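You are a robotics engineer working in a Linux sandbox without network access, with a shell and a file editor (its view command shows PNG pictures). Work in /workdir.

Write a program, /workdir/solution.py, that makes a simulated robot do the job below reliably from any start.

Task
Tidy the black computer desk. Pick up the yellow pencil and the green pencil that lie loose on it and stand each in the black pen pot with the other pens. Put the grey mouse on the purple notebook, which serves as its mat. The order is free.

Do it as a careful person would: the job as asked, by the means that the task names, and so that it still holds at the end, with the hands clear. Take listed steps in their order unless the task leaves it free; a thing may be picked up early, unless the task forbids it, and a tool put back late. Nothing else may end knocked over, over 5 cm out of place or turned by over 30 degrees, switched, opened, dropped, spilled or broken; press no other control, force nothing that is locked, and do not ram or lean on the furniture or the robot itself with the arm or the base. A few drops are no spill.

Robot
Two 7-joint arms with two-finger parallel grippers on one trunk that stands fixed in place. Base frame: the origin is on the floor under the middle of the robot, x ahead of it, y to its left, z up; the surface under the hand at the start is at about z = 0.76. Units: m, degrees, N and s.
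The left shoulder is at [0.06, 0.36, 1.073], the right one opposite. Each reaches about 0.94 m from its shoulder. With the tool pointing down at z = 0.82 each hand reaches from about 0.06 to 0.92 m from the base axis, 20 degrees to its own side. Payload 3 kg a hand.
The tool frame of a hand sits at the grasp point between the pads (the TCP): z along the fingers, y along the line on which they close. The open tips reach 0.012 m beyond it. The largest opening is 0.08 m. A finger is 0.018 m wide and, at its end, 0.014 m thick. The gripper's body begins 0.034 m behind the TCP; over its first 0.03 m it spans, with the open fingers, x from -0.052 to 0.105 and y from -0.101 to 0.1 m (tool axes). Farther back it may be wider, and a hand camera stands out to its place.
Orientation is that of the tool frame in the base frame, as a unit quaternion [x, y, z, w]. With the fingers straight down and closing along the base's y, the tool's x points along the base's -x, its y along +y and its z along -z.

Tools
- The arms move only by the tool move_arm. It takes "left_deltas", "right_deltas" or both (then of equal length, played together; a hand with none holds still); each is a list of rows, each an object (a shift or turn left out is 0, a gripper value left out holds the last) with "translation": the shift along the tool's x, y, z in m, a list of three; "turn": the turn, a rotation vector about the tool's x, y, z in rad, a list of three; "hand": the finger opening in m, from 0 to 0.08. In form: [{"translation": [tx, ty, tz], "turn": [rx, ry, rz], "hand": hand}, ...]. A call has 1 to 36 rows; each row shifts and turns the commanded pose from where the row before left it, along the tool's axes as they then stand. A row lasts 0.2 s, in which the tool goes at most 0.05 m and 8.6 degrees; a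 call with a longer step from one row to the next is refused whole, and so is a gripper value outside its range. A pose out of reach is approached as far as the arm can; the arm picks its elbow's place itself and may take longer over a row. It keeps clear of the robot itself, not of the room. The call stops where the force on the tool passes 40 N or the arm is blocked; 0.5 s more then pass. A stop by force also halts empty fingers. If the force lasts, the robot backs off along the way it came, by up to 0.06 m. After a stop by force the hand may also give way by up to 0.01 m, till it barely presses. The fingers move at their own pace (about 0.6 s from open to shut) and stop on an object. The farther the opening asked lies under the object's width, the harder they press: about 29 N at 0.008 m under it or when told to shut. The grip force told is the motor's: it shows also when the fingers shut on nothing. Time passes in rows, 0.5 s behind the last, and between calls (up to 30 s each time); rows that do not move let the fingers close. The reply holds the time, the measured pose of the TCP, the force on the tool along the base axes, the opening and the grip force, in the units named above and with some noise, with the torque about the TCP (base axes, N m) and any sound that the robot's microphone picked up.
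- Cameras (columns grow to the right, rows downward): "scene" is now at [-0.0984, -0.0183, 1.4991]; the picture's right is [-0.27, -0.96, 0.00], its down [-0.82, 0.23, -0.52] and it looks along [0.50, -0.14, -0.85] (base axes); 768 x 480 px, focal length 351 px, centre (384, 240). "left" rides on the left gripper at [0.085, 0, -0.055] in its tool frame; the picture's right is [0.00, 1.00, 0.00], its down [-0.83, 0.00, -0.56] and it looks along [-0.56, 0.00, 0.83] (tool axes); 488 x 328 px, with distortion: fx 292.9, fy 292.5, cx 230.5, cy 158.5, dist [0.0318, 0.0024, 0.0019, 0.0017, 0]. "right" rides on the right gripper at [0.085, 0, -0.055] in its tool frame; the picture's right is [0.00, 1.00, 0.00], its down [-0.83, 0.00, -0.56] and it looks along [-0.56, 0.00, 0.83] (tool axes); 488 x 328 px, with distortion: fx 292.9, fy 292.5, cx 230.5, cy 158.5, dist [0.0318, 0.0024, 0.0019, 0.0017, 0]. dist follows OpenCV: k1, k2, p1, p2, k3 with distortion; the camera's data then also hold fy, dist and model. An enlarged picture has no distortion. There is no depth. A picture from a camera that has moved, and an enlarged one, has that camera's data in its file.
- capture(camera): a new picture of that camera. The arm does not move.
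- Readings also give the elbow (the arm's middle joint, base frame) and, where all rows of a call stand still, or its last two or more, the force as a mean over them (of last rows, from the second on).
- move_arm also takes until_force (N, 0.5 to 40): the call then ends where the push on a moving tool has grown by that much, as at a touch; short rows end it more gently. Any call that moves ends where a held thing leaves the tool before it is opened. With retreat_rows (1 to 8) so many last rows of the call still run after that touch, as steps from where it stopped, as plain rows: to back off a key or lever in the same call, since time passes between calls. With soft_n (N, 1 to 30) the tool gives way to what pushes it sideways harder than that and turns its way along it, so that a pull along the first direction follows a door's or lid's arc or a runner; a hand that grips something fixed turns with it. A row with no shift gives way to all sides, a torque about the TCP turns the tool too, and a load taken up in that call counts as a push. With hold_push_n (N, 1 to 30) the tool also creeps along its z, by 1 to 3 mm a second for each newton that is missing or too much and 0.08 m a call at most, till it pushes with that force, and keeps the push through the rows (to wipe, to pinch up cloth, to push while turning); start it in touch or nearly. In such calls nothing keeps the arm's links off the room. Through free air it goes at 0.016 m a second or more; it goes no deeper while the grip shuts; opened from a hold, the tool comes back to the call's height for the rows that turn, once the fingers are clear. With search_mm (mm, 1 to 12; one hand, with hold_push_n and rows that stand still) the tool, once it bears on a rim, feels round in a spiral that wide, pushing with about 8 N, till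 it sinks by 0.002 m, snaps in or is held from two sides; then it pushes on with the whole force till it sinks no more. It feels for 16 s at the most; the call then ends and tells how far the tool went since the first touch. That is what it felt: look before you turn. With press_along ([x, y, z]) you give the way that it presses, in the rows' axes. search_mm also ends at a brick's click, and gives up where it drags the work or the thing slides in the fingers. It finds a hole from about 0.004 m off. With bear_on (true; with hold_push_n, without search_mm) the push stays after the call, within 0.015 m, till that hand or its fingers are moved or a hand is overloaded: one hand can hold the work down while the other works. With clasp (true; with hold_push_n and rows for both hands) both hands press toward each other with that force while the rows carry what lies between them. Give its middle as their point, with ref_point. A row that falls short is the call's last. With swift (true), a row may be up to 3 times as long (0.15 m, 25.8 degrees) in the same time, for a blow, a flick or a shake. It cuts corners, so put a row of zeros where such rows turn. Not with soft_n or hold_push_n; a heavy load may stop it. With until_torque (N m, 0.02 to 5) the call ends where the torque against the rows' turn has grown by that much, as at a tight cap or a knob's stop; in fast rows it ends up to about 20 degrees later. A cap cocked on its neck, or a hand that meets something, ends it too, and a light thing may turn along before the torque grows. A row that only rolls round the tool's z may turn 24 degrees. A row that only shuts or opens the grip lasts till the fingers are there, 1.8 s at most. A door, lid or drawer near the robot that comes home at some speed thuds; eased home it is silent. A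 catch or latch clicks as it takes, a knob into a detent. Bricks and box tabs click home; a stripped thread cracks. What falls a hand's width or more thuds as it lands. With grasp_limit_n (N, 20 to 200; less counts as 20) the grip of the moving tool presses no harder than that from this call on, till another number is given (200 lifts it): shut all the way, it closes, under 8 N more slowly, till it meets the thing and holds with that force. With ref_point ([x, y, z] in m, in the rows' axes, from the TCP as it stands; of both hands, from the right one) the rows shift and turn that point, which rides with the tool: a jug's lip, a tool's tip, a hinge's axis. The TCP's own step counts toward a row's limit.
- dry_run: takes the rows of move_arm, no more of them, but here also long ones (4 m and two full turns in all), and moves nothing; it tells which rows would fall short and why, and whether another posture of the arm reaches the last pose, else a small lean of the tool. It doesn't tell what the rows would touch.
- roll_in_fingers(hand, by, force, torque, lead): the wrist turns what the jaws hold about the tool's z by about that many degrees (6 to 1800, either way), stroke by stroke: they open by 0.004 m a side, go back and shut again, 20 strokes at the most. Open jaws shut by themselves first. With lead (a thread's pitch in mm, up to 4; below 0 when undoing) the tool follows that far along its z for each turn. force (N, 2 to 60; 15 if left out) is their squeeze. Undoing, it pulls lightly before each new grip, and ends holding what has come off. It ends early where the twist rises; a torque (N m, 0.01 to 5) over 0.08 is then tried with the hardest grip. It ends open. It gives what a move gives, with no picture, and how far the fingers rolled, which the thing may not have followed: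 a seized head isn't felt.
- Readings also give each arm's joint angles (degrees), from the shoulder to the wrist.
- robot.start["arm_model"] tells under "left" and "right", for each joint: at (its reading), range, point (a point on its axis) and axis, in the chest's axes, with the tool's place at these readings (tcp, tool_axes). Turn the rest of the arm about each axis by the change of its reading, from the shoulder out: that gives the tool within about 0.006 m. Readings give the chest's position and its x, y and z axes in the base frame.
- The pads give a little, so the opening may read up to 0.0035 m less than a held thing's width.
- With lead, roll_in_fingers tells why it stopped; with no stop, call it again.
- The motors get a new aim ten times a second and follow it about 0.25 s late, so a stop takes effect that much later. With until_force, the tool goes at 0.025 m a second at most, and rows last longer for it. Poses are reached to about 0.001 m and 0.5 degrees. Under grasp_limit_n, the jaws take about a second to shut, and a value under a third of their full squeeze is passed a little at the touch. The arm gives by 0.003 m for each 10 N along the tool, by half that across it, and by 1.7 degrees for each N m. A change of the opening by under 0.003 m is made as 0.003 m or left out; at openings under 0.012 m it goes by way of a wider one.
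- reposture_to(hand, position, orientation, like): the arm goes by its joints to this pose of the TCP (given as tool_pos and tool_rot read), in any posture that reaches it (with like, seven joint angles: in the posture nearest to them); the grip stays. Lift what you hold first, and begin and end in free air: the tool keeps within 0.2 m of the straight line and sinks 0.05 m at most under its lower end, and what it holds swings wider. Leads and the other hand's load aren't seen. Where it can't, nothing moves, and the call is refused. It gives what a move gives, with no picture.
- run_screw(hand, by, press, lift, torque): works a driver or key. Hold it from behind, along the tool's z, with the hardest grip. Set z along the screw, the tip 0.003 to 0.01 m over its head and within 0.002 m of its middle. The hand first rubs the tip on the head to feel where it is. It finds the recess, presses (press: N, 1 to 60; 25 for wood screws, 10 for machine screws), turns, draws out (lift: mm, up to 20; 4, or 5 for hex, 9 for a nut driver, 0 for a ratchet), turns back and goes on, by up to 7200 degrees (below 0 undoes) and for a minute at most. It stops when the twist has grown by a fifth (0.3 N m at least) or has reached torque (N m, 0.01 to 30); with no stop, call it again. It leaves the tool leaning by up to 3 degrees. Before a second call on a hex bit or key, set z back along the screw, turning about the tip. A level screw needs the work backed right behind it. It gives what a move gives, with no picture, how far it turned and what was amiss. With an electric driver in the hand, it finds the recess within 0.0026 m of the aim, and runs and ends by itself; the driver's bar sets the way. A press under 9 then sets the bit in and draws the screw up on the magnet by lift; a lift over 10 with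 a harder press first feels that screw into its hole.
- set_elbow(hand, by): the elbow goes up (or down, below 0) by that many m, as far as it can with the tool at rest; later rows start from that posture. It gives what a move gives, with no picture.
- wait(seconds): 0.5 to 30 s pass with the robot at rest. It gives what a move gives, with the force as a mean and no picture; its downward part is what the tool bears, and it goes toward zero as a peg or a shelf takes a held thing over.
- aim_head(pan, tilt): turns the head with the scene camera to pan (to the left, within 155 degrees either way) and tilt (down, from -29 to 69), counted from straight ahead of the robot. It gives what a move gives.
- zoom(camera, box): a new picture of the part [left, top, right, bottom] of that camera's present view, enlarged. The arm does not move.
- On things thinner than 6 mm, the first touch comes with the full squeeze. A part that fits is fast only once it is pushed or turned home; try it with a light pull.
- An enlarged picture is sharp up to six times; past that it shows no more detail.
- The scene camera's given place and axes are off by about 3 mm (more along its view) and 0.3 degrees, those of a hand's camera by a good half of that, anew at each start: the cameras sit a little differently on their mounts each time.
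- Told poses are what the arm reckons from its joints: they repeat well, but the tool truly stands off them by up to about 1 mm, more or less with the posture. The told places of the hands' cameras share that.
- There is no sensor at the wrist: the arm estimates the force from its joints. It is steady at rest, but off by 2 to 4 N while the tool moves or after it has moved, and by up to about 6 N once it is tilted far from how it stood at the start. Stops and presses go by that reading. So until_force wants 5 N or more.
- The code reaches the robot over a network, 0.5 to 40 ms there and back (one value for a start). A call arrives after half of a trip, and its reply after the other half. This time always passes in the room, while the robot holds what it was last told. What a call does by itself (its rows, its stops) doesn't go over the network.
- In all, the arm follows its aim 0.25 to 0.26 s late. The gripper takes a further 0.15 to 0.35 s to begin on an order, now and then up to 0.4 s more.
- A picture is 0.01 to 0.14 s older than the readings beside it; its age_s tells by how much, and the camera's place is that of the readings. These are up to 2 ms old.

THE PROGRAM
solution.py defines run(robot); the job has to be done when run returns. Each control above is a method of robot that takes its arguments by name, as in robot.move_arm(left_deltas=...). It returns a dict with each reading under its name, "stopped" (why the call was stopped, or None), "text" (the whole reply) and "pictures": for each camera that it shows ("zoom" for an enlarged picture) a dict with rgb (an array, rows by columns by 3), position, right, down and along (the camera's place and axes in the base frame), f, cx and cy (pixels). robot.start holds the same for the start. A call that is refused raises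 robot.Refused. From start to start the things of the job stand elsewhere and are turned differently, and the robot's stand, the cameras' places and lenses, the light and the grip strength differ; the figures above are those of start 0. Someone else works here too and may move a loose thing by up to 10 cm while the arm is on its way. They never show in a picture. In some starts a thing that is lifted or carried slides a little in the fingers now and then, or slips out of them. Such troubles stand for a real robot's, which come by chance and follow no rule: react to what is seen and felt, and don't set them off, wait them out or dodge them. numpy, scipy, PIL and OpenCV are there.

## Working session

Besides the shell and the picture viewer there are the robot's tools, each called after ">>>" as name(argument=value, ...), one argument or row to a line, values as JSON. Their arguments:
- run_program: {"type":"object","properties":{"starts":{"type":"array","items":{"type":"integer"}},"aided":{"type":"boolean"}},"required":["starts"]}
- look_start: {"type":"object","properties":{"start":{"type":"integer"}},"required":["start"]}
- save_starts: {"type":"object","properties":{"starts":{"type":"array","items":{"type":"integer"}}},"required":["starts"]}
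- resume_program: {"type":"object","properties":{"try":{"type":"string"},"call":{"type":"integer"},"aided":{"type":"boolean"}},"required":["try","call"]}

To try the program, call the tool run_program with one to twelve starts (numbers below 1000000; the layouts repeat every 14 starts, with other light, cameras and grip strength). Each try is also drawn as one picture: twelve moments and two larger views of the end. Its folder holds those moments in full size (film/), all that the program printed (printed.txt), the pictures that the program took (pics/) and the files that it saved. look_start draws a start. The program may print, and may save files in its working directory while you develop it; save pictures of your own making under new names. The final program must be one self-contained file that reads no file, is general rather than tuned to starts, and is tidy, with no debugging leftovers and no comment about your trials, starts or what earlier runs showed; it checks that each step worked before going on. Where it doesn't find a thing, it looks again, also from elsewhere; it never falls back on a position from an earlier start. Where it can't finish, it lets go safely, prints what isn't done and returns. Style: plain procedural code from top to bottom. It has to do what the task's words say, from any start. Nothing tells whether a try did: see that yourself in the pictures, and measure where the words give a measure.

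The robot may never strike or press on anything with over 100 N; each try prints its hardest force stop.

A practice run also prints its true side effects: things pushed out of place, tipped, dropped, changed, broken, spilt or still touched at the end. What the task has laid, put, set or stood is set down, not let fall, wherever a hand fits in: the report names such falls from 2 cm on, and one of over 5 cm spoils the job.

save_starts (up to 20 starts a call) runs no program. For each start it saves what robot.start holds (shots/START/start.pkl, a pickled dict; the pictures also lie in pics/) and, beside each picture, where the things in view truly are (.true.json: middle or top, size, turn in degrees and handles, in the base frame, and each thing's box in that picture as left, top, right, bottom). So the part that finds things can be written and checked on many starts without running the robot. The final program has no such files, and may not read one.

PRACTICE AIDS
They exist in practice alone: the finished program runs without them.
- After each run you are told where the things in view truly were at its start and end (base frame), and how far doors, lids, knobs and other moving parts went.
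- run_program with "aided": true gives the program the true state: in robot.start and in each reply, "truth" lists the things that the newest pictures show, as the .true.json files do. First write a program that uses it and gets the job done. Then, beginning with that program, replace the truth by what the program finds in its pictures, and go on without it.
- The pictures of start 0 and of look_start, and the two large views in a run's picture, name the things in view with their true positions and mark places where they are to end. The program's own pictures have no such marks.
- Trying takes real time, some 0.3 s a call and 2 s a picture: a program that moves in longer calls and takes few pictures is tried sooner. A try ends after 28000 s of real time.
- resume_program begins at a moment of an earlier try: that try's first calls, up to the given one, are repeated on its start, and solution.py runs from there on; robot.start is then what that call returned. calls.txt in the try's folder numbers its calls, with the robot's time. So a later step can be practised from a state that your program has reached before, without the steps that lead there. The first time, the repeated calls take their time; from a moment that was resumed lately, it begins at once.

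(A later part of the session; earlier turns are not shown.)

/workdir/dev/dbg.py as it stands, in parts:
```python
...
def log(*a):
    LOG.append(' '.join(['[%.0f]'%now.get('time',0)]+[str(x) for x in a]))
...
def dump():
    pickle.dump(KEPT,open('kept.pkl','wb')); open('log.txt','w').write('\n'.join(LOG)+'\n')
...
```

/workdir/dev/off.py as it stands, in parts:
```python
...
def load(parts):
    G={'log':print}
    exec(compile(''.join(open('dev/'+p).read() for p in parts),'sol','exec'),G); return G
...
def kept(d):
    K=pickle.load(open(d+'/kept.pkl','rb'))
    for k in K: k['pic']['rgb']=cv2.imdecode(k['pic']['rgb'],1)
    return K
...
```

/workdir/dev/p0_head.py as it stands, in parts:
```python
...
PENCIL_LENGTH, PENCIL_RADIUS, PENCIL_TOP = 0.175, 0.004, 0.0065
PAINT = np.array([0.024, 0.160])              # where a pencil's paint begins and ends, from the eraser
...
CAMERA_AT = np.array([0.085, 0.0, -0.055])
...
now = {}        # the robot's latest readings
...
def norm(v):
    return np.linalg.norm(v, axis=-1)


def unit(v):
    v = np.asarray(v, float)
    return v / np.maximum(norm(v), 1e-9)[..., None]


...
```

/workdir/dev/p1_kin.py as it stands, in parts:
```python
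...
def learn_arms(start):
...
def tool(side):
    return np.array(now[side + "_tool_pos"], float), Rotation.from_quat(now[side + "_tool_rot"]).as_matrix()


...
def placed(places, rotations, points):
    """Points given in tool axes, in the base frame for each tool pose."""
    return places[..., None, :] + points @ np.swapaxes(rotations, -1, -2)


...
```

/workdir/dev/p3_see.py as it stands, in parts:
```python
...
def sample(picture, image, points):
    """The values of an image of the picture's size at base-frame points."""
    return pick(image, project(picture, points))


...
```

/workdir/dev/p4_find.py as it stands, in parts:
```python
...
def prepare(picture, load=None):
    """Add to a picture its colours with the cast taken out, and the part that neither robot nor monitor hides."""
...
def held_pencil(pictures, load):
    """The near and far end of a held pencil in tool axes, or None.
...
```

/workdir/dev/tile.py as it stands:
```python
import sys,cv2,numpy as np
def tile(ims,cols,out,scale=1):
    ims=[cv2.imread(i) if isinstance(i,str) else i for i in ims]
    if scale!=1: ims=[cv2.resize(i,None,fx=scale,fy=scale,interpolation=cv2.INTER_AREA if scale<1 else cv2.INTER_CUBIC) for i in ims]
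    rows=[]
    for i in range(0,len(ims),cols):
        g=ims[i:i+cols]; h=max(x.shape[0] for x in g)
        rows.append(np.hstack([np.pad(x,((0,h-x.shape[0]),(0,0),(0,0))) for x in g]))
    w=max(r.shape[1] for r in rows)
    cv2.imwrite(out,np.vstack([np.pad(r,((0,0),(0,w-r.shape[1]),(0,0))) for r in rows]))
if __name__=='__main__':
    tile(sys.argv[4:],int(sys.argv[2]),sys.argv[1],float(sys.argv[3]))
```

```bash
cd /workdir/dev; cat p4b_pot.py p5_look.py p6_survey.py p8_mouse.py
```

```text
# ---------------------------------------------------------------- the pot and what stands in it

def ring_score(picture, centres):
    """How clearly the pot's rim and foot show in a picture, for these places of its middle."""
    radial = heading(np.arange(72) * np.pi / 36)
    tangent = np.cross(UP, radial)
    total = 0
    for radius, z, weight in ((POT_RADIUS, POT_RIM - 0.001, 1), (POT_RADIUS - 0.003, POT_RIM, 0.7), (POT_RADIUS, DESK_Z + 0.002, 0.4)):
        ring = centres[..., None, :] * [1, 1, 0] + radius * radial + z * UP
        across, along = (sample(picture, picture["light"], ring + step) - sample(picture, picture["light"], ring - step)
                         for step in (0.001 * radial, 0.001 * tangent))
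        across = np.abs(ndimage.uniform_filter1d(across, 3, mode="wrap"))
        along = ndimage.uniform_filter1d(np.abs(along), 3, mode="wrap")
        edge = np.maximum(across - 1.5 * along, 0) / (across + along + 0.03)
        total = total + weight * np.mean(edge * sample(picture, picture["clear"], ring), -1)
    return total


def find_pot(picture, guess, reach):
    """The pot's middle within reach of a guess, or None."""
    centres = guess + disc(reach, 0.002)
    scores = ring_score(picture, centres)
    rough = centres[np.argmax(scores)]
    rival = scores[norm(centres - rough) > 0.014].max()
    centres = rough + disc(0.003, 0.0005)
    scores = ring_score(picture, centres)
    log("ring", rough.round(4), round(scores.max(), 2), round(rival, 2))  #DBG
    return centres[np.argmax(scores)] if scores.max() > max(0.42, rival + 0.1) else None


def reconcile(pictures, centres):
    """The pot's middle and the camera's shift on its mount that best explain where each picture shows the pot."""
    rows = [np.c_[np.zeros((3, 2)), 0.35 * np.eye(3)]]
    for picture, centre in zip(pictures, centres):
        sight = centre + 0.07 * UP - picture["position"]
        rows.append(np.c_[np.eye(2), (np.outer(sight, UP) / sight[2] - np.eye(3))[:2] @ camera_axes(picture).T])
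    answer = np.linalg.lstsq(np.vstack(rows), np.r_[0, 0, 0, np.ravel(np.array(centres)[:, :2])], rcond=None)[0]
    return np.r_[answer[:2], DESK_Z], answer[2:]


def spot_pot(picture):
    """Roughly where the pot is, by the red of its pens, or None."""
    places = desk_map(0, 0.01, 0)
    red = likeness(picture, "red")
    scale = pixel_size(picture, world["desk"]["at"])
    column = places[:, :, None] + np.linspace(0.01, 0.135, 8)[:, None] * UP
    scores = np.sqrt(sample(picture, blur(red, 0.015 / scale), column)).mean(-1)
    return places[np.unravel_index(np.argmax(scores), scores.shape)] if scores.max() > 0.15 else None


def disc(radius, cell):
    """A grid of level offsets within a radius."""
    steps = np.arange(-int(radius / cell), int(radius / cell) + 1) * cell
    points = grid(steps, steps, [0])
    return points[norm(points) <= radius]


def fit_stick(pictures, colour, others):
    """The foot and the top of the pen or pencil of a colour in the pot, and how clearly it shows apart from the others."""
    length, radius, first, cap = STICKS[colour]
    centre = world["pot"]["at"] * [1, 1, 0]
    shares = np.linspace(first, 0.9, 10)
    views = []
    for picture in pictures:
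        size = radius / pixel_size(picture, centre + (POT_RIM + 0.02) * UP)
        free = picture["clear"].copy()
        for other, (foot, top) in others.items():
            ends = project(picture, np.array([foot, top])).astype(int).tolist()
            cv2.line(free, *ends, 0, int(2 * size * STICKS[other][1] / radius))
        body = likeness(picture, colour) * free
        top = likeness(picture, cap) * free if cap else 0 * body
        spot = size * (0.5 if cap == "red" else 0.3)
        views.append((picture, blur(body, 0.4 * size) - 0.7 * blur(body, 1.6 * size),
                      np.sqrt(np.maximum(blur(top, spot) - blur(top, 3 * spot), 0))))

    def ends_of(x):
        foot = centre + np.stack([x[..., 0], x[..., 1], np.full(x.shape[:-1], POT_FLOOR)], -1)
        rim = centre + np.stack([x[..., 2], x[..., 3], np.full(x.shape[:-1], POT_RIM)], -1)
        return foot, foot + length * unit(rim - foot)

    def score(x):
        foot, top = ends_of(x)
        line = foot[..., None, :] + shares[:, None] * (top - foot)[..., None, :]
        outside = np.maximum(norm(x.reshape(x.shape[:-1] + (2, 2))) - POT_BORE + radius - 0.003, 0).sum(-1)
        return np.mean([sample(picture, body, line) @ (shares / shares.sum()) + 0.6 * sample(picture, cap, top)
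                        for picture, body, cap in views], 0) - 30 * outside

    feet, rims = (disc(POT_BORE - radius + 0.002, cell)[:, :2] for cell in (0.007, 0.003))
    tries = np.c_[np.repeat(feet, len(rims), 0), np.tile(rims, (len(feet), 1))]
    best, value = refine(score, tries[np.argmax(score(tries))], [0.004, 0.004, 0.002, 0.002])
    return np.array(ends_of(best)), value


# ---------------------------------------------------------------- looking

def camera_now(robot, camera):
    """A camera's data as it stands, without taking a picture."""
    data = dict(robot.start["pictures"][camera])
    if camera == "scene":
        return now.get("scene", data)
    place, rotation = tool(camera)
    data["position"] = place + rotation @ CAMERA_AT
    data["right"], data["down"], data["along"] = CAMERA_AXES @ rotation.T
    return data


def corrected(picture, camera, load):
    """The picture, prepared, with its camera where it has been found to sit."""
    keep(camera, picture)  #DBG
    picture = dict(picture, position=picture["position"] + mounts.get(camera, np.zeros(3)) @ camera_axes(picture))
    return prepare(picture, load)


def capture(robot, camera, load=None):
    picture = call(robot.capture, camera=camera)["pictures"][camera]
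    if camera == "scene":
        now["scene"] = picture
    return corrected(picture, camera, load)


def enlarge(robot, camera, points, load=None):
    """An enlarged picture of the part of a camera's view that holds these points."""
    data = camera_now(robot, camera)
    full = np.array(data["rgb"].shape[1::-1])
    pixels = np.clip(project(data, points), 0, full)
    size = full * np.clip(np.max(np.ptp(pixels, axis=0) / full), 1 / 6, 0.98)
    corner = np.clip((pixels.min(0) + pixels.max(0) - size) / 2, 0, full - size)
    box = np.r_[corner, corner + size].astype(int).tolist()
    return corrected(call(robot.zoom, camera=camera, box=box)["pictures"]["zoom"], camera, load)


def surroundings(place, reach, height=0.0):
    """Points round a place on the desk, from the desk's top up to a height."""
    ring = place * [1, 1, 0] + reach * heading(np.arange(8) * np.pi / 4)
    return np.vstack([ring + DESK_Z * UP, ring + (DESK_Z + height) * UP])


def hidden(eyes, target):
    """Whether the monitor stands between these eyes and the target."""
    if "desk" not in world:
        return np.zeros(eyes.shape[:-1], bool)
    frame, half = solids()[0]
    sight = target + np.linspace(0.05, 1, 40)[:, None] * (eyes[..., None, :] - target)
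    return box_distance(into(frame, sight), half).min(-1) < 0.012


def view_poses(target, eyes, costs, load):
    """One-pose chains that put a hand's camera at one of these places, looking at the target."""
    costs = np.where(hidden(eyes, target), np.inf, costs)
    rolls = np.arange(12) * np.pi / 6
    along = np.repeat(unit(target - eyes), len(rolls), 0)
    right = apply(swing(-UP, along), heading(np.tile(rolls, len(eyes))))
    rotations = np.stack([right, np.cross(along, right), along], -1) @ CAMERA_AXES
    places = np.repeat(eyes, len(rolls), 0) - rotations @ CAMERA_AT
    gap = hand_gap(places, rotations, hand_points(WIDE_OPEN, load), names(load))
    costs = np.repeat(costs, len(rolls)) + 3 * shortfall(gap, 0.06) + 0.6 * (1 + rotations[:, 2, 2])
    return places[:, None], rotations[:, None], np.where(gap > 0.02, costs, np.inf)


def eyes_around(target, distances, leans, bearings):
    """Places above a target, and each one's distance, lean from upright and bearing."""
    choice = grid(distances, leans, bearings)
    lean = choice[:, 1:2]
    return target + choice[:, :1] * (np.sin(lean) * heading(choice[:, 2]) + np.cos(lean) * UP), choice


def look_down(robot, side, target, distance, load=None):
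    """Bring a hand's camera above the target. False where it cannot get there."""
    eyes, choice = eyes_around(target, distance * np.array([1, 1.25, 1.6]), [0.05, 0.3, 0.55, 0.8], np.arange(8) * np.pi / 4)
    costs = 2.5 * choice[:, 1] + choice[:, 0] / distance
    return go_to(robot, side, view_poses(target, eyes, costs, load), load) is not None


def look_aslant(robot, side, target, distance, lean, before, load=None):
    """Bring a hand's camera to a view of the target at about that lean, unlike the views from the places before."""
    eyes, choice = eyes_around(target, distance * np.array([1, 1.2]), lean * np.array([0.7, 1, 1.3]), np.arange(18) * np.pi / 9)
    apart = np.min([norm(unit(eyes - target) - unit(eye - target)) for eye in before], 0)
    costs = 3 * np.abs(choice[:, 1] - lean) + choice[:, 0] / distance + 10 * shortfall(apart, 0.7)
    return go_to(robot, side, view_poses(target, eyes, np.where(apart > 0.25, costs, np.inf), load), load) is not None


def face(robot, target):
    """Turn the head to a place."""
    sight = target - camera_now(robot, "scene")["position"]
    tilt = np.degrees(np.arctan2(-sight[2], norm(sight[:2])))
    call(robot.aim_head, pan=float(np.clip(np.degrees(yaw_of(sight)), -150, 150)), tilt=float(np.clip(tilt, 0, 68)))
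    return capture(robot, "scene")


def nearest_side(place):
    return sorted(SIDES, key=lambda side: norm(shoulder(side) - place))


# ---------------------------------------------------------------- the survey

def middle_of(name):
    return world[name]["ends"].mean(0) if name in PENCILS else world[name]["at"]


def notice(picture, name):
    """Look for a thing in a picture and note where it is. Returns whether it was seen."""
    if name in PENCILS:
        paint = find_paint(picture, name)
        found = None if paint is None else as_pencil(paint)
    elif name == "pot":
        rough = spot_pot(picture)
        centre = None if rough is None else find_pot(picture, rough, 0.08)
        found = None if centre is None else {"at": centre}
    else:
        found = {"mouse": find_mouse, "notebook": find_notebook, "keyboard": find_keyboard}[name](picture)
    if found:
        world[name] = found
    seen(name, found)  #DBG
    return bool(found)


def search(robot, name, load=None):
    """Look all over the desk for a thing, from above with the hands."""
    last = middle_of(name) if name in world else world["desk"]["at"]
    spots = out_of(world["desk"], grid([-0.1], [-0.28, 0, 0.28], [0]))
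    for spot in spots[np.argsort(norm(spots - last))]:
        for side in [load["side"]] if load else nearest_side(spot):
            if make_room(robot, side) and look_down(robot, side, spot, 0.42, load):
                if notice(capture(robot, side, load), name):
                    return True
                break
    return False


def desk_views(robot):
    """Pictures that may show the screen: by the head as it stands and turned about, then by a hand from high up."""
    picture = capture(robot, "scene")
    yield picture
    for turned in (0.6, -0.6, 1.2, -1.2):
        yield face(robot, 0.7 * heading(yaw_of(picture["along"]) + turned) + 0.9 * UP)
    spot = world["gaze"]["at"]
    side = nearest_side(spot)[0]
    for turned in (-1, 1, -2, 2, 0):
        outward = heading(yaw_of(spot - shoulder(side)) + turned)
        eyes = spot + np.outer([0.24, 0.18, 0.12], outward) + 0.68 * UP
        if go_to(robot, side, view_poses(spot - 0.1 * outward + 0.1 * UP, eyes, np.arange(3.0), None)) is not None:
            yield capture(robot, side)


def find_the_desk(robot):
    view = robot.start["pictures"]["scene"]
    world["gaze"] = {"at": at_height(view, np.add(view["position"], view["along"]), DESK_Z)}
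    for side in SIDES:
        draw_back(robot, side)
    for picture in desk_views(robot):
        desk = find_desk(picture)
        if desk:
            world["desk"] = desk
            return True
    return False


def survey(robot):
    """Find the desk and the things on it."""
    if not find_the_desk(robot):
        return False
    rest_both(robot)
    picture = face(robot, world["desk"]["at"])
    world["desk"] = find_desk(picture) or world["desk"]
    picture = prepare(picture)
    for name in SIZE:
        notice(picture, name)
    for y in (-0.2, 0.2):
        half = enlarge(robot, "scene", out_of(world["desk"], grid([-0.3, 0.3], [y - 0.25, y + 0.25], [0])))
        for name in ("pot", "mouse") + PENCILS:
            if name not in world:
                notice(half, name)
    for name in ("pot", "keyboard", "notebook", "mouse") + PENCILS:
        if name not in world:
            search(robot, name)
    return True


def locate(robot, side, name, load=None):
    """Look closely at a thing where it was last seen, then from elsewhere and farther round. Returns the picture, or None."""
    blind = []
    for distance in (0.28, 0.42, 0.28, 0.28, None, 0.28, 0.28):
        before = middle_of(name)
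        if distance is None:
            if not search(robot, name, load) or not make_room(robot, side):
                break
            continue
        aslant = distance < 0.3 and blind and look_aslant(robot, side, before, distance, 0.4, blind, load)
        if aslant or look_down(robot, side, before, distance, load):
            picture = capture(robot, side, load)
            if not notice(picture, name):
                blind.append(picture["position"])
            elif distance < 0.3 and norm(middle_of(name) - before) < 0.08:
                return picture
    return None


def study_pot(robot, side, load=None):
    """Look at the pot from several sides, and note where it is and how everything stands in it."""
    pictures, centres = [], []
    for _ in range(6):
        target = world["pot"]["at"] + 0.11 * UP
        if pictures:
            there = look_aslant(robot, side, target, 0.27, 0.55, [picture["position"] for picture in pictures], load)
        else:
            there = look_down(robot, side, target, 0.27, load)
        if not there:
            break
        picture = enlarge(robot, side, surroundings(world["pot"]["at"], 0.06, 0.19), load)
        centre = find_pot(picture, world["pot"]["at"], 0.03)
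        if centre is None or pictures and norm(centre - centres[0]) > 0.012:
            pictures, centres = [], []
            if not notice(capture(robot, side, load), "pot") and not search(robot, "pot", load):
                break
            continue
        world["pot"]["at"] = centre
        pictures.append(picture)
        centres.append(centre)
        if len(pictures) == 4:
            break
    if len(pictures) < 2:
        return False
    centre, error = reconcile(pictures, centres)
    if side not in mounts:
        mounts[side] = error
    world["pot"] = {"at": centre, "sticks": {}, "side": side}
    pictures = [dict(picture, position=picture["position"] + centre - own) for picture, own in zip(pictures, centres)]
    for colour in STICKS:
        if colour not in names(load):
            ends, score = fit_stick(pictures, colour, {} if colour in PENCILS else world["pot"]["sticks"])
            seen(colour, {"ends": ends, "score": score})  #DBG
            if score > 0.1:
                world["pot"]["sticks"][colour] = ends
                world.pop(colour, None)
    seen("pot", world["pot"]); log("mount", side, (error * 1000).round(1))  #DBG
    return True


def pot_has_moved(robot, load):
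    """Whether the head's camera shows the pot somewhere else than where it was studied."""
    centre = world["pot"]["at"]
    picture = enlarge(robot, "scene", surroundings(centre, 0.12, 0.1), load)
    centres = centre + disc(0.11, 0.003)
    scores = ring_score(picture, centres)
    there = scores[norm(centres - centre) < 0.015].max()
    showing = sample(picture, picture["clear"], surroundings(centre, POT_RADIUS, POT_RIM - DESK_Z)[8:]).mean()
    log("pot check", round(there, 2), round(scores.max(), 2), (1000 * (centres[scores.argmax()] - centre)).round(), "clear", showing)  #DBG
    return there < 0.5 * showing and scores.max() > there + 0.15


# ---------------------------------------------------------------- the mouse

def mouse_grasps(onward=0):
    """Chains for grasps across the mouse's waist, each with a further cost for the way on from it."""
    mouse = world["mouse"]
    flip, along, tilt = grid([0, np.pi], [-0.012, -0.024, 0.002, 0.016], MOUSE_TILTS).T
    rotations = turn(UP, mouse["yaw"] + flip) @ turn([0, 1, 0], tilt) @ np.diag([-1.0, 1.0, -1.0])
    places = out_of(mouse, np.c_[along, 0 * along, 0.017 + 0.003 * np.abs(tilt)])
    points = hand_points(WIDE_OPEN)
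    body = placed(places, rotations, points[points[:, 2] < -0.03])
    gap = np.minimum(hand_gap(places, rotations, points, ("mouse",)), body[..., 2].min(1) - mouse["at"][2] - 0.005)
    costs = 2 * np.abs(tilt) + 60 * np.abs(along + 0.012) + 5 * shortfall(gap, 0.015) + onward
    back = -rotations[..., 2]
    return stack(places, rotations, np.where(gap > -0.002, costs, np.inf), [0.06 * back + 0.05 * UP, 0.06 * back])


def mouse_load(side, place, rotation):
    """The load that a hand has once it shuts on the mouse at this pose."""
    mouse = world["mouse"]
    return {"name": "mouse", "side": side, "width": SIZE["mouse"][1], "up": rotation[2],
            "points": (out_of(mouse, mouse_shell()[::2]) - place) @ rotation,
            "foot": (mouse["at"] - place) @ rotation, "axes": rotation.T @ turn(UP, mouse["yaw"])}


def pick_mouse(robot, side, onward):
    """Pick the mouse up, after a last look from close by. Returns the load, or None."""
    set_fingers(robot, side, WIDE_OPEN)
    doubted = []
    for _ in range(4):
        if not locate(robot, side, "mouse"):
            return None
        places, rotations, _ = chains = mouse_grasps(onward)
        grasp = go_to(robot, side, chains, skip=("mouse",))
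        if grasp is None:
            return None
        place, rotation = places[grasp, -1], rotations[grasp, -1]
        glide(robot, side, [(places[grasp, 1], rotation)], 0.015)
        if mouse_still_there(capture(robot, side)) or any(norm(middle_of("mouse") - at) < 0.008 for at in doubted):
            glide(robot, side, [(place, rotation)], 0.005, until_force=8)
            log("down", (1000 * (tool(side)[0] - place)).round())  #DBG
            if norm(tool(side)[0] - place) < 0.008:
                load = mouse_load(side, *tool(side))
                return load if take_up(robot, side, load, WIDE_OPEN) else None
        doubted.append(middle_of("mouse"))
        glide(robot, side, [(places[grasp, 1], rotation), (places[grasp, 0], rotation)])
    return None


def margins(poses):
    """How far the mouse lies inside the notebook's edges, at these poses in the notebook's frame."""
    return -box_distance(posed(poses, mouse_shell())[..., :2], SIZE["notebook"][:2] / 2).max(-1)


def on_notebook(load):
    """Placings that leave the mouse wholly on the notebook, best in its middle."""
    notebook = world["notebook"]
    poses = grid(np.linspace(-0.06, 0.06, 7), np.linspace(-0.036, 0.036, 5), np.arange(18) * np.pi / 9)
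    poses = poses[margins(poses) > 0.008]
    feet = out_of(notebook, np.c_[poses[:, :2], np.full(len(poses), SIZE["notebook"][2])])
    costs = 50 * norm(poses[:, :2]) + 3 * shortfall(margins(poses), 0.04)
    return placings(load, feet, notebook["yaw"] + poses[:, 2], costs, ("notebook",))


def put_on_notebook(robot, load):
    """Carry the mouse over the notebook, see that this is still there, and set the mouse down. Returns whether it did."""
    for _ in range(3):
        if go_to(robot, load["side"], on_notebook(load), load, ("mouse", "notebook")) is None:
            break
        before = world["notebook"]
        pictures = capture(robot, load["side"], load), enlarge(robot, "scene", surroundings(before["at"], 0.24), load)
        world["notebook"] = find_notebook(*pictures, guess=before)
        inhand(load); seen("notebook", world["notebook"])  #DBG
        if world["notebook"] is before:
            set_down(robot, load)
            return True
    return False


def mouse_plan():
    """The arm to take the mouse up, each grasp's further cost, the cost of a second trip, and the best arm for that."""
    places, rotations, _ = chains = mouse_grasps()
    skip = ("mouse", "other arm")
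    loads = [mouse_load(None, places[i, -1], rotations[i, -1]) for i in range(len(MOUSE_TILTS))]
    puts = {side: [postures_for(side, on_notebook(load), skip + ("notebook",))[:40] for load in loads] for side in SIDES}
    relay, finisher = min((min([ways[0][0] + 6 * tilt ** 2 for ways, tilt in zip(puts[side], MOUSE_TILTS) if ways], default=100) + 4, side)
                          for side in SIDES)
    plans = []
    for side in SIDES:
        onward = np.full(len(places), float(relay))
        for _, grasp, q in postures_for(side, chains, skip)[::-1]:
            ways = puts[side][grasp % len(loads)]
            onward[grasp] = min([relay] + [cost + np.abs(goal - q).max() / 80 for cost, _, goal in ways])
        plans.append((least_cost(side, mouse_grasps(onward), skip), side, onward))
    log("mouse plan", [(round(p[0], 1), p[1], p[2].min().round(1)) for p in plans], round(relay, 1), finisher)  #DBG
    return *min(plans)[1:], relay, finisher


def tidy_mouse(robot):
    """One try at putting the mouse on the notebook, or within easier reach of it."""
    if not all(thing in world or search(robot, thing) for thing in ("mouse", "notebook")):
        return
    rest_both(robot)
    side, onward, relay, finisher = mouse_plan()
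    if onward.min() < relay and not locate(robot, side, "notebook"):
        return
    load = pick_mouse(robot, side, onward)
    if not load:
        return
    if least_cost(side, on_notebook(load), ("mouse", "notebook")) < relay + 2 and put_on_notebook(robot, load):
        picture = locate(robot, side, "mouse")
        if picture and (notice(picture, "notebook") or locate(robot, side, "notebook")):
            world["mouse"] = (find_mouse(picture) or world["mouse"]) | {"checked": True}
    elif holds(side, load):
        lay_aside(robot, load, finisher, "notebook")
    else:
        note_left(load)


def on_mat():
    """Whether the mouse has been seen lying wholly on the notebook."""
    if not world.get("mouse", {}).get("checked"):
        return False
    mouse, notebook = world["mouse"], world["notebook"]
    return margins(np.r_[into(notebook, mouse["at"])[:2], mouse["yaw"] - notebook["yaw"]]) > 0.002
```

```bash
cd /workdir/dev; cat dbg.py dbg_run.py off.py; grep -l held_pencil t*.py; ls ../runs | tail -30; df -h /workdir | tail -1
```

```text
import pickle, time
KEPT=[]; TAG=['']; LOG=[]
def log(*a):
    LOG.append(' '.join(['[%.0f]'%now.get('time',0)]+[str(x) for x in a]))
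def keep(camera,picture):
    KEPT.append({'tag':TAG[0],'camera':camera,'pic':{k:(v if k!='rgb' else cv2.imencode('.png',v)[1]) for k,v in picture.items()},'truth':now.get('truth'),'now':{k:v for k,v in now.items() if k not in('scene','truth','text','arm_model')},'world':pickle.loads(pickle.dumps({k:{a:b for a,b in v.items() if a not in('views',)} for k,v in world.items()}))})
    log('pic',len(KEPT)-1,camera,TAG[0])
def dump():
    pickle.dump(KEPT,open('kept.pkl','wb')); open('log.txt','w').write('\n'.join(LOG)+'\n')
DBGV={}; TRUE={}
def truths(n):
    for t in now.get('truth',[]): TRUE[t['name'],t.get('id',0) if t['name'] not in('pen','pencil') else tuple(t['box'] if 0 else [0])]=t
    return [t for t in now.get('truth',[]) if t['name'] in n]
def seen(name,f):
    if not f: return log('seen',name,None)
    c=f['ends'].mean(0) if 'ends' in f else f['at']
    tn={'pot':('pen pot',),'mouse':('computer mouse',),'notebook':('notebook',),'keyboard':('keyboard',),'white':('marker pen',)}.get(name,('pencil',) if name in PENCILS else ('pen',))
    T=truths(tn); s=''
    if T:
        t=min(T,key=lambda t:norm(c-t['centre'])); y=f['yaw']-np.pi/2 if 'yaw' in f else yaw_of(f['ends'][1]-f['ends'][0]) if 'ends' in f else 0
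        s='err %s yaw %.0f tilt %s'%(((c-t['centre'])*1000).round().astype(int)[:3 if 'ends' in f else 2],(np.degrees(y)-t['yaw']+180)%360-180,t.get('tilt'))
    log('seen',name,c.round(3),round(f.get('score',0),2),s)
def inhand(load):
    T=truths(('pencil',) if load['name'] in PENCILS else ('computer mouse',)); p,R=tool(load['side'])
    if not T: return log('inhand ?',now[load['side']+'_width'])
    t=min(T,key=lambda t:norm(p-t['centre'])); c=(np.array(t['centre'])-p)@R
    log('inhand',load['name'],'true',(c*1000).round(1),'model',(load['points'].mean(0)*1000).round(1),'w',now[load['side']+'_width'],'tilt',t.get('tilt'),'z',t.get('foot_top_z'))
def in_view(picture, points, border=0):
    pixels = project(picture, points)
    return np.all((pixels >= border) & (pixels <= np.array(picture["rgb"].shape[1::-1]) - 1 - border), -1)


run_job=run
def run(robot):
    import traceback
    try: run_job(robot)
    except Exception: print(traceback.format_exc()[-200:]); log(traceback.format_exc())
    finally: dump()
import sys,pickle,json,time,numpy as np
def load(parts):
    G={'log':print}
    exec(compile(''.join(open('dev/'+p).read() for p in parts),'sol','exec'),G); return G
def truth(s):
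    seen={}
    for k in [x for x in range(s%14,400,14)]:
      for c in ['scene','left','right']:
        try: T=json.load(open(f'shots/{k}/pics/000_{c}.true.json'))['things']
        except Exception: continue
        for t in T: seen[(t['name'],tuple(np.round(t['centre'],2)))]=t
    return list(seen.values())
import cv2,glob
def kept(d):
    K=pickle.load(open(d+'/kept.pkl','rb'))
    for k in K: k['pic']['rgb']=cv2.imdecode(k['pic']['rgb'],1)
    return K
def bgr(k): return np.ascontiguousarray(k['pic']['rgb'][...,::-1])
from tile import tile
t14.py
024_start37
024_start38
024_start40
025_start33
026_start32
027_start46
028_start42
028_start43
028_start44
028_start45
028_start47
028_start48
028_start49
028_start50
028_start51
028_start52
028_start53
028_start54
029_start56
029_start57
029_start58
029_start59
029_start60
029_start61
029_start62
029_start63
029_start64
029_start65
029_start66
029_start68
/dev/vda        252G  4.5G   77G   6% /
```

```bash
cd /workdir; cat dev/t33.py; cat dev/ev.sh dev/build.sh dev/show.py; ls runs/029_start58 runs/029_start58/pics | head -60; grep -n "held\|inhand" runs/029_start58/log.txt | head -40
```

```text
from off import *
G=load(['p0_head.py','dbg.py','p1_kin.py']); globals().update(G)
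st=pickle.load(open('shots/13/start.pkl','rb')); learn_arms(st)
print({k:st[k] for k in st if k.startswith(('chest','head'))}); print([shoulder(s).round(3) for s in SIDES])
K=kept('runs/023_start13'); seen={}
for k in K:
    for t in k['truth'] or []: seen.setdefault((t['name'],t.get('id')),t)
for t in seen.values(): print(t['name'],t['centre'],t['yaw'],[round(norm(t['centre']-shoulder(s)),3) for s in SIDES])
print(K[-1]['world']['desk'])
#!/bin/bash
# ev.sh dirs : only the notable events
for d in "$@"; do echo "## $d"; grep '=== try\|follow off\|refused\|lost\|missed\|None$\|Traceback\|Error\|raised\|STOP\|lowered st\|down st\|nudge' $d/log.txt | grep -v '^.[0-9]\] seen\|follow off.*held thing\|down None\|notebook fit' | sed 's/np.float64//g; s/pencil//; s/stopped (\(.\)[a-z]* hand): the/\1/' | cut -c1-${W:-80} | awk '{t=$1; $1=""; if($0==p){n++} else {if(n)printf " x%d",n+1; n=0; printf "%s%s%s",(/===/?"\n":" "),t,$0} p=$0} END{print ""}'; done
#!/bin/bash
# build.sh [final] : assemble solution.py
cd /workdir/dev
if [ "$1" = final ]; then
  cat p0_head.py p1_kin.py p2_move.py p3_see.py p4_find.py p4b_pot.py p5_look.py p6_survey.py p6b_carry.py p7_pencil.py p8_mouse.py p9_run.py | grep -v '#DBG' > ../solution.py
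else
  cat p0_head.py dbg.py p1_kin.py p2_move.py p3_see.py p4_find.py p4b_pot.py p5_look.py p6_survey.py p6b_carry.py p7_pencil.py p8_mouse.py p9_run.py ${1:-dbg_run.py} > ../solution.py
fi
python3 -m py_compile ../solution.py && wc -l ../solution.py
# show.py rundir cols scale i j k ...  -> v/show.png
from off import *
K=kept(sys.argv[1]); ims=[]
for i in sys.argv[4:]:
    im=bgr(K[int(i)]); cv2.putText(im,'%s %s t=%.0f'%(i,K[int(i)]['camera'],K[int(i)]['now']['time']),(3,14),0,0.5,(0,255,255),1)
    ims.append(cv2.resize(im,(int(im.shape[1]*328/im.shape[0]),328),interpolation=cv2.INTER_AREA))
tile(ims,int(sys.argv[2]),'v/show.png',float(sys.argv[3]))
runs/029_start58:
calls.txt
film
film.png
kept.pkl
log.txt
pics
printed.txt
solution.py

runs/029_start58/pics:
000_left.json
000_left.png
000_right.json
000_right.png
000_scene.json
000_scene.png
003_scene.json
003_scene.png
007_scene.json
007_scene.png
008_zoom.json
008_zoom.png
009_zoom.json
009_zoom.png
019_zoom.json
019_zoom.png
021_zoom.json
021_zoom.png
025_zoom.json
025_zoom.png
031_zoom.json
031_zoom.png
035_left.json
035_left.png
049_left.json
049_left.png
055_zoom.json
055_zoom.png
056_zoom.json
056_zoom.png
057_zoom.json
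057_zoom.png
081_zoom.json
081_zoom.png
082_zoom.json
082_zoom.png
083_zoom.json
083_zoom.png
086_zoom.json
086_zoom.png
087_zoom.json
087_zoom.png
088_zoom.json
088_zoom.png
089_zoom.json
089_zoom.png
094_zoom.json
094_zoom.png
102_zoom.json
53:[59] inhand yellow pencil true [70.4  0.1 23.9] model [71.8  0.  22.7] w 0.0067 tilt 3 z [0.777, 0.787]
54:[59] held [[-1.0, 0.0, -1.0], [-2.0, -0.0, 3.0]]
60:[82] inhand yellow pencil true [70.7 -0.7 26.5] model [71.8  0.  22.7] w 0.0065 tilt 95 z [0.955, 1.127]
61:[82] held [[-0.0, -0.0, -1.0], [-2.0, 0.0, 10.0]]
67:[85] inhand yellow pencil true [71.2  0.1 26.6] model [70.5  0.  27.1] w 0.0065 tilt 92 z [0.954, 1.127]
68:[85] held [[0.0, 0.0, -0.0], [-0.0, -1.0, 1.0]]
73:[97] inhand yellow pencil true [70.3  0.  27.6] model [70.5  0.  27.1] w 0.0065 tilt 92 z [0.764, 0.936]
113:[158] inhand green pencil true [64.3 -0.1 34.1] model [63.5  0.  34.3] w 0.0062 tilt 1 z [0.781, 0.789]
114:[158] held [[10.0, -0.0, 3.0], [9.0, 0.0, 5.0]]
120:[187] inhand green pencil true [63.5 -1.5 35.2] model [72.9  0.1 38.8] w 0.006 tilt 93 z [0.963, 1.135]
121:[187] held [[0.0, 0.0, -2.0], [-14.0, -2.0, 27.0]]
127:[192] inhand green pencil true [63.2 -1.9 35.5] model [66.1 -1.  51.6] w 0.006 tilt 83 z [0.963, 1.135]
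128:[192] held [[1.0, -0.0, 3.0], [17.0, -1.0, -30.0]]
134:[197] inhand green pencil true [63.3 -1.  35. ] model [75.3 -1.2 38. ] w 0.006 tilt 94 z [0.965, 1.137]
135:[197] held [[-1.0, -0.0, -2.0], [-15.0, 1.0, 28.0]]
141:[201] inhand green pencil true [63.6 -1.1 35.4] model [67.5 -0.9 51.1] w 0.006 tilt 84 z [0.963, 1.135]
142:[201] held [[-0.0, 0.0, 2.0], [13.0, -1.0, -26.0]]
148:[206] inhand green pencil true [63.8 -1.3 35.3] model [74.  -1.3 38.7] w 0.006 tilt 94 z [0.964, 1.136]
149:[206] held [[1.0, -0.0, -1.0], [-12.0, 1.0, 26.0]]
155:[210] inhand green pencil true [63.4 -1.8 35.1] model [68.2 -0.8 51. ] w 0.006 tilt 85 z [0.964, 1.136]
156:[210] held [[-0.0, 0.0, 1.0], [10.0, -0.0, -19.0]]
175:[258] inhand green pencil true [67.7 -0.1 22.2] model [66.3  0.  21.7] w 0.0062 tilt 0 z [0.78, 0.788]
176:[258] held [[1.0, -0.0, 0.0], [1.0, 0.0, -1.0]]
182:[281] inhand green pencil true [67.8  0.5 22.4] model [66.3  0.  21.7] w 0.0062 tilt 96 z [0.952, 1.124]
183:[281] held [[14.0, -0.0, 3.0], [15.0, 0.0, 2.0]]
189:[284] inhand green pencil true [68.3 -0.  22.2] model [80.8  0.2 23.9] w 0.0062 tilt 96 z [0.966, 1.138]
190:[284] held [[-1.0, -0.0, 0.0], [-0.0, 0.0, -3.0]]
195:[295] inhand green pencil true [68.1 -0.5 22.1] model [80.8  0.2 23.9] w 0.0062 tilt 96 z [0.775, 0.947]
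237:[399] inhand mouse true [11.4  0.1 -1.8] model [ 2.6  0.2 -3.3] w 0.0622 tilt 3 z [0.799, 0.843]
```

```bash
cd /workdir; cat dev/t14.py; grep -l "^\[.*held" runs/*/log.txt | wc -l; python3 - <<'E'
import sys; sys.path.insert(0,'dev')
from off import *
K=kept('runs/029_start58')
k=K[27]; print(k['camera'],{a:b for a,b in k['pic'].items() if a!='rgb'},k['pic']['rgb'].shape); print([t for t in k['truth'] if t['name']=='pencil'])
E
```

```text
from t6 import *
for d in ['runs/012_start2','runs/012_start6','runs/011_start1']:
    K=kept(d); learn_arms(pickle.load(open('shots/%s/start.pkl'%d[-1],'rb'))); world['desk']=K[4]['world']['desk']; o=[]
    for i,k in enumerate(K):
        s=k['camera']
        if s=='scene' or not 0.004<k['now'][s+'_width']<0.01: continue
        p=use(k); P,R=tool(s); t=min([t for t in k['truth'] if t['name']=='pencil'],key=lambda t:norm(P-t['centre'])); c=(np.array(t['centre'])-P)@R
        tau=np.arcsin(min(norm(R[:2,2]),1)) if '012' in d else np.radians(30)
        grip=np.array([-0.009,0,0.012])+0.008*np.array([np.cos(tau),0,np.sin(tau)])-0.0035*np.array([-np.sin(tau),0,np.cos(tau)])
        t0=time.time(); e=held_pencil(p,{'side':s,'name':'green pencil' if s=='left' else 'yellow pencil','grip':grip,'near':0})
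        o.append('%d:%s'%(i,None if e is None else ((e.mean(0)-c)*1000).round().astype(int)))
    print(d,' '.join(o),time.time()-t0)
print('pot in scene')
for d in D:
    K=kept(d); T=setup(d,K); c=np.r_[[t for t in T if t['name']=='pen pot'][0]['centre'][:2],DESK_Z]
    p=use([k for k in K if k['tag']=='potscene'][0]); cs=c+disc(0.1,0.002); sc=ring_score(p,cs); b=cs[sc.argmax()]
    print(d[-2:],((b-c)*1000).round()[:2],sc.max().round(2),sc[norm(cs-b)>0.015].max().round(2),end=' | ')
60
left {'position': array([0.3559, 0.2818, 0.8761]), 'right': array([-9.240e-01,  3.823e-01, -5.000e-04]), 'down': array([0.3704, 0.8956, 0.2462]), 'along': array([ 0.0946,  0.2273, -0.9692]), 'f': 818.8, 'cx': 247.0, 'cy': 428.3, 'age_s': 0.023} (327, 488, 3)
[{'name': 'pencil', 'centre': [0.506, -0.043, 0.838], 'size': [0.172, 0.008, 0.008], 'yaw': -51.0, 'tilt': 121, 'foot_top_z': [0.763, 0.914]}, {'name': 'pencil', 'centre': [0.351, 0.272, 0.785], 'size': [0.172, 0.008, 0.008], 'yaw': 67.0, 'tilt': 1, 'foot_top_z': [0.781, 0.788]}]
```

```bash
cd /workdir; cat > dev/t34.py <<'E'
# collect held-pencil checks -> v/held.pkl
from off import *
import re,os
from scipy.spatial.transform import Rotation as Ro
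out=[]
for d in sorted(glob.glob('runs/02[0-9]_*')+glob.glob('runs/03*')):
    if not os.path.exists(d+'/kept.pkl'): continue
    L=open(d+'/log.txt').read().split('\n'); K=pickle.load(open(d+'/kept.pkl','rb')); pics=[]; first=True
    for j,l in enumerate(L):
        m=re.match(r'\[\d+\] pic (\d+)',l)
        if m: pics.append(int(m.group(1)))
        if '] shut' in l: first=True
        if '] held' in l:
            m=re.match(r'\[\d+\] inhand (\w+ pencil) true \[(.*?)\] model \[(.*?)\]',L[j-1])
            if not m: continue
            ks=[K[i] for i in pics[-3:]]; s=ks[0]['camera']; n=ks[0]['now']
            if len({k['camera'] for k in ks})>1: continue
            c,mod=[np.array(m.group(i).split(),float)/1000 for i in (2,3)]
            P,R=np.array(n[s+'_tool_pos']),Ro.from_quat(n[s+'_tool_rot']).as_matrix()
            if first:
                t=min([t for t in ks[-1]['truth'] if t['name']=='pencil'],key=lambda t:np.linalg.norm(P-t['centre']))
                y=np.radians(t['yaw']); near=int((np.array(t['centre'])-P)@[np.cos(y),np.sin(y),0]<0)
                tau=np.arcsin(min(np.linalg.norm(R[:2,2]),1)); grip=np.array([0,0,mod[2]-mod[0]*np.tan(tau)]); mod0=mod; first=False
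            out.append(dict(d=d,i=pics[-3],ks=ks,side=s,name=m.group(1),c=c,model=mod,mod0=mod0,near=near,grip=grip,tau=tau))
pickle.dump(out,open('v/held.pkl','wb')); print(len(out))
E
python3 dev/t34.py
cat > dev/t35.py <<'E'
from off import *
G=load(['p0_head.py','dbg.py','p1_kin.py','p2_move.py','p3_see.py','p4_find.py']+sys.argv[1:]); globals().update(G)
H=pickle.load(open('v/held.pkl','rb'))
def pics(h):
    s=int(h['d'].split('start')[1]); learn_arms(pickle.load(open('shots/%d/start.pkl'%(s%14),'rb'))); o=[]
    for k in h['ks']:
        now.update(k['now']); o.append(prepare(dict(k['pic'],rgb=cv2.imdecode(k['pic']['rgb'],1))))
    return o
if __name__=='__main__':
  E=[]
  for n,h in enumerate(H):
    e=held_pencil(pics(h),h)
    if e is None: print(n,h['d'],h['i'],None); continue
    a=unit(h['c']-h['grip']); err=(e.mean(0)-h['c'])*1000; x=np.array([err@a,err[1],err@np.cross(a,[0,1,0])]); E.append(x)
    if np.abs(x).max()>4: print(n,h['d'][5:],h['i'],h['name'][0],h['near'],'tau %.0f'%np.degrees(h['tau']),x.round(),'slid',((h['c']-h['mod0'])*1000).round())
  E=np.array(E); print(len(E),np.median(E,0).round(1),np.percentile(np.abs(E),[50,90,98],axis=0).round(1))
E
time python3 dev/t35.py
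```

```text
200
10 021_start11 13 y 0 tau 10 [11. -1. -3.] slid [1. 1. 0.]
20 021_start2 13 y 0 tau 10 [ 2.  0. -4.] slid [-1.  0.  5.]
23 021_start5 46 y 1 tau 0 [ 8.  1. -0.] slid [ 1. -1.  0.]
27 runs/021_start5 68 None
29 runs/021_start8 25 None
37 021_start9 32 g 0 tau 10 [ 5. -0. -1.] slid [ 1. -0. -0.]
40 023_start13 39 g 1 tau 10 [15.  0.  1.] slid [-1.  0. -1.]
41 023_start13 42 g 1 tau 10 [28.  1. -5.] slid [-1. -0.  1.]
42 023_start13 45 g 1 tau 10 [31.  0.  0.] slid [-0.  0. -0.]
46 023_start19 34 g 0 tau 10 [ 5. -0.  1.] slid [ 1. -0.  1.]
48 023_start5 18 y 1 tau 35 [10.  0. -1.] slid [ 1. -1.  1.]
49 023_start5 21 y 1 tau 35 [ 8.  0. -3.] slid [ 1. -2.  1.]
51 023_start5 37 g 1 tau 10 [17.  0.  1.] slid [1. 0. 1.]
52 023_start5 40 g 1 tau 10 [18.  0.  5.] slid [1. 0. 0.]
58 024_start32 19 y 0 tau 20 [-75.  45. -21.] slid [-88. -46. -11.]
62 024_start36 14 y 1 tau 20 [10.  1.  2.] slid [-1. -0. -1.]
67 025_start33 16 y 1 tau 20 [8. 0. 2.] slid [-0. -0. -1.]
70 025_start33 33 g 0 tau 10 [ 5.  1. -1.] slid [ 2. -1. -1.]
74 027_start46 15 y 1 tau 10 [12.  1. -3.] slid [ 1. -1.  3.]
75 027_start46 18 y 1 tau 10 [11.  1. -5.] slid [ 2. -1.  3.]
76 027_start46 33 g 0 tau 10 [ 4. -1. -0.] slid [-1.  0.  0.]
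77 runs/027_start46 36 None
78 runs/028_start42 12 None
81 028_start42 29 g 0 tau 10 [ 5. -1. -5.] slid [-0.  1. -0.]
82 028_start42 32 g 0 tau 10 [ 4. -1. -3.] slid [-0.  1.  0.]
83 028_start43 15 y 0 tau 10 [ 7. -0. -0.] slid [-4.  0.  0.]
92 028_start44 27 g 0 tau 10 [-3.  0.  5.] slid [3. 0. 1.]
97 028_start45 31 g 1 tau 10 [12.  1. -3.] slid [ 2. -0. -0.]
98 028_start45 34 g 1 tau 10 [12.  1. -1.] slid [ 2. -0. -0.]
99 028_start47 11 y 1 tau 20 [15.  0.  0.] slid [0. 0. 0.]
100 028_start47 14 y 1 tau 20 [17.  0. -1.] slid [-0. -0.  1.]
101 028_start47 17 y 1 tau 20 [17.  1. -1.] slid [-0. -1.  1.]
102 028_start47 28 g 0 tau 10 [ 5.  1. -0.] slid [-2. -1.  0.]
103 028_start47 31 g 0 tau 10 [ 9.  0. -0.] slid [-0.  0. -0.]
109 028_start49 13 y 0 tau 10 [ 5.  1. -0.] slid [ 1. -0.  1.]
112 028_start50 10 y 0 tau 10 [4. 0. 0.] slid [-1.  0.  0.]
119 028_start51 29 g 0 tau 10 [ 5.  1. -2.] slid [-2. -0.  6.]
120 028_start51 32 g 0 tau 10 [ 4. -0. -1.] slid [-2.  0.  6.]
124 028_start52 34 g 0 tau 10 [-42.   3.  62.] slid [-0. -0.  1.]
126 runs/028_start52 40 None
132 runs/028_start54 15 None
138 029_start56 27 g 0 tau 10 [ 5. -1.  1.] slid [-1.  1.  3.]
139 029_start56 30 g 0 tau 10 [ 4. -0.  1.] slid [-1.  1.  3.]
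143 029_start57 27 g 0 tau 10 [10. -0.  2.] slid [0. 0. 0.]
144 029_start57 30 g 0 tau 10 [5. 0. 1.] slid [-1. -0.  0.]
148 029_start58 27 g 1 tau 20 [10.  0.  2.] slid [ 1. -0. -0.]
149 029_start58 30 g 1 tau 20 [ 9.  1. 14.] slid [ 0. -2.  1.]
150 029_start58 33 g 1 tau 20 [13.  1. -2.] slid [-0. -2.  1.]
151 029_start58 36 g 1 tau 20 [10.  0. 14.] slid [-0. -1.  1.]
152 029_start58 39 g 1 tau 20 [12. -0. -0.] slid [ 0. -1.  1.]
153 029_start58 42 g 1 tau 20 [10.  1. 13.] slid [ 0. -1.  1.]
154 029_start58 45 g 1 tau 20 [12.  1.  3.] slid [-0. -2.  1.]
156 029_start58 53 g 1 tau 10 [14. -0. -1.] slid [2. 0. 1.]
157 029_start58 56 g 1 tau 10 [13.  0. -2.] slid [ 2. -0.  1.]
162 029_start59 38 g 1 tau 10 [13.  1. -1.] slid [ 1. -0.  0.]
163 029_start59 41 g 1 tau 10 [13.  1. -3.] slid [ 0. -1.  1.]
165 029_start60 18 y 1 tau 20 [ 9.  0. -1.] slid [ 2. -1.  1.]
169 runs/029_start60 38 None
170 029_start61 11 y 1 tau 10 [ 5. -1.  1.] slid [3. 1. 0.]
173 029_start61 28 g 0 tau 10 [ 4. -0. -1.] slid [-0.  0. -0.]
193 029_start66 31 g 0 tau 10 [20.  1. -2.] slid [-0. -0.  1.]
193 [1.1 0.1 0. ] [[ 1.7  0.3  0.8]
 [12.1  1.   2.7]
 [21.4  1.8 13.4]]
real	2m31.252s
user	2m27.139s
sys	0m2.355s
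```

```bash
cd /workdir; cat > dev/t36.py <<'E'
from t35 import *
ims=[]
for n in map(int,sys.argv[1:] if 0 else os.environ['N'].split()):
    h=H[n]; P=pics(h); place,rot=tool(h['side']); a=unit(h['c']-h['grip']); facing=unit(np.cross(a,np.cross(CAMERA_AT-h['grip'],a)))
    s=np.arange(-0.02,0.085,0.00012); t=np.arange(-0.007,0.007,0.00012)
    pts=h['grip']+0.003*facing+s[:,None,None]*a+t[:,None]*np.array([0,1,0])
    im=np.max([sample(p,p['rgb'],placed(place,rot,pts.reshape(-1,3))).reshape(len(s),len(t),3) for p in P],0)
    im=np.ascontiguousarray(np.clip(255*(im/255)**0.7,0,255).astype(np.uint8)[...,::-1])
    bare=(PAINT[0],PENCIL_LENGTH-PAINT[1])[h['near']]; s0=norm(h['c']-h['grip'])-PENCIL_LENGTH/2+bare
    r=int((s0+0.02)/0.00012); cv2.line(im,(0,r),(15,r),(0,0,255),2); cv2.putText(im,str(n),(2,14),0,0.5,(0,255,255),1)
    ims.append(im)
cv2.imwrite('v/a.png',np.hstack(ims))
E
sed -i '1a import os' dev/t36.py; N="10 23 41 48 51 74 97 100 103 124 149 150 156 193" python3 dev/t36.py
```

```text
(no output)
```

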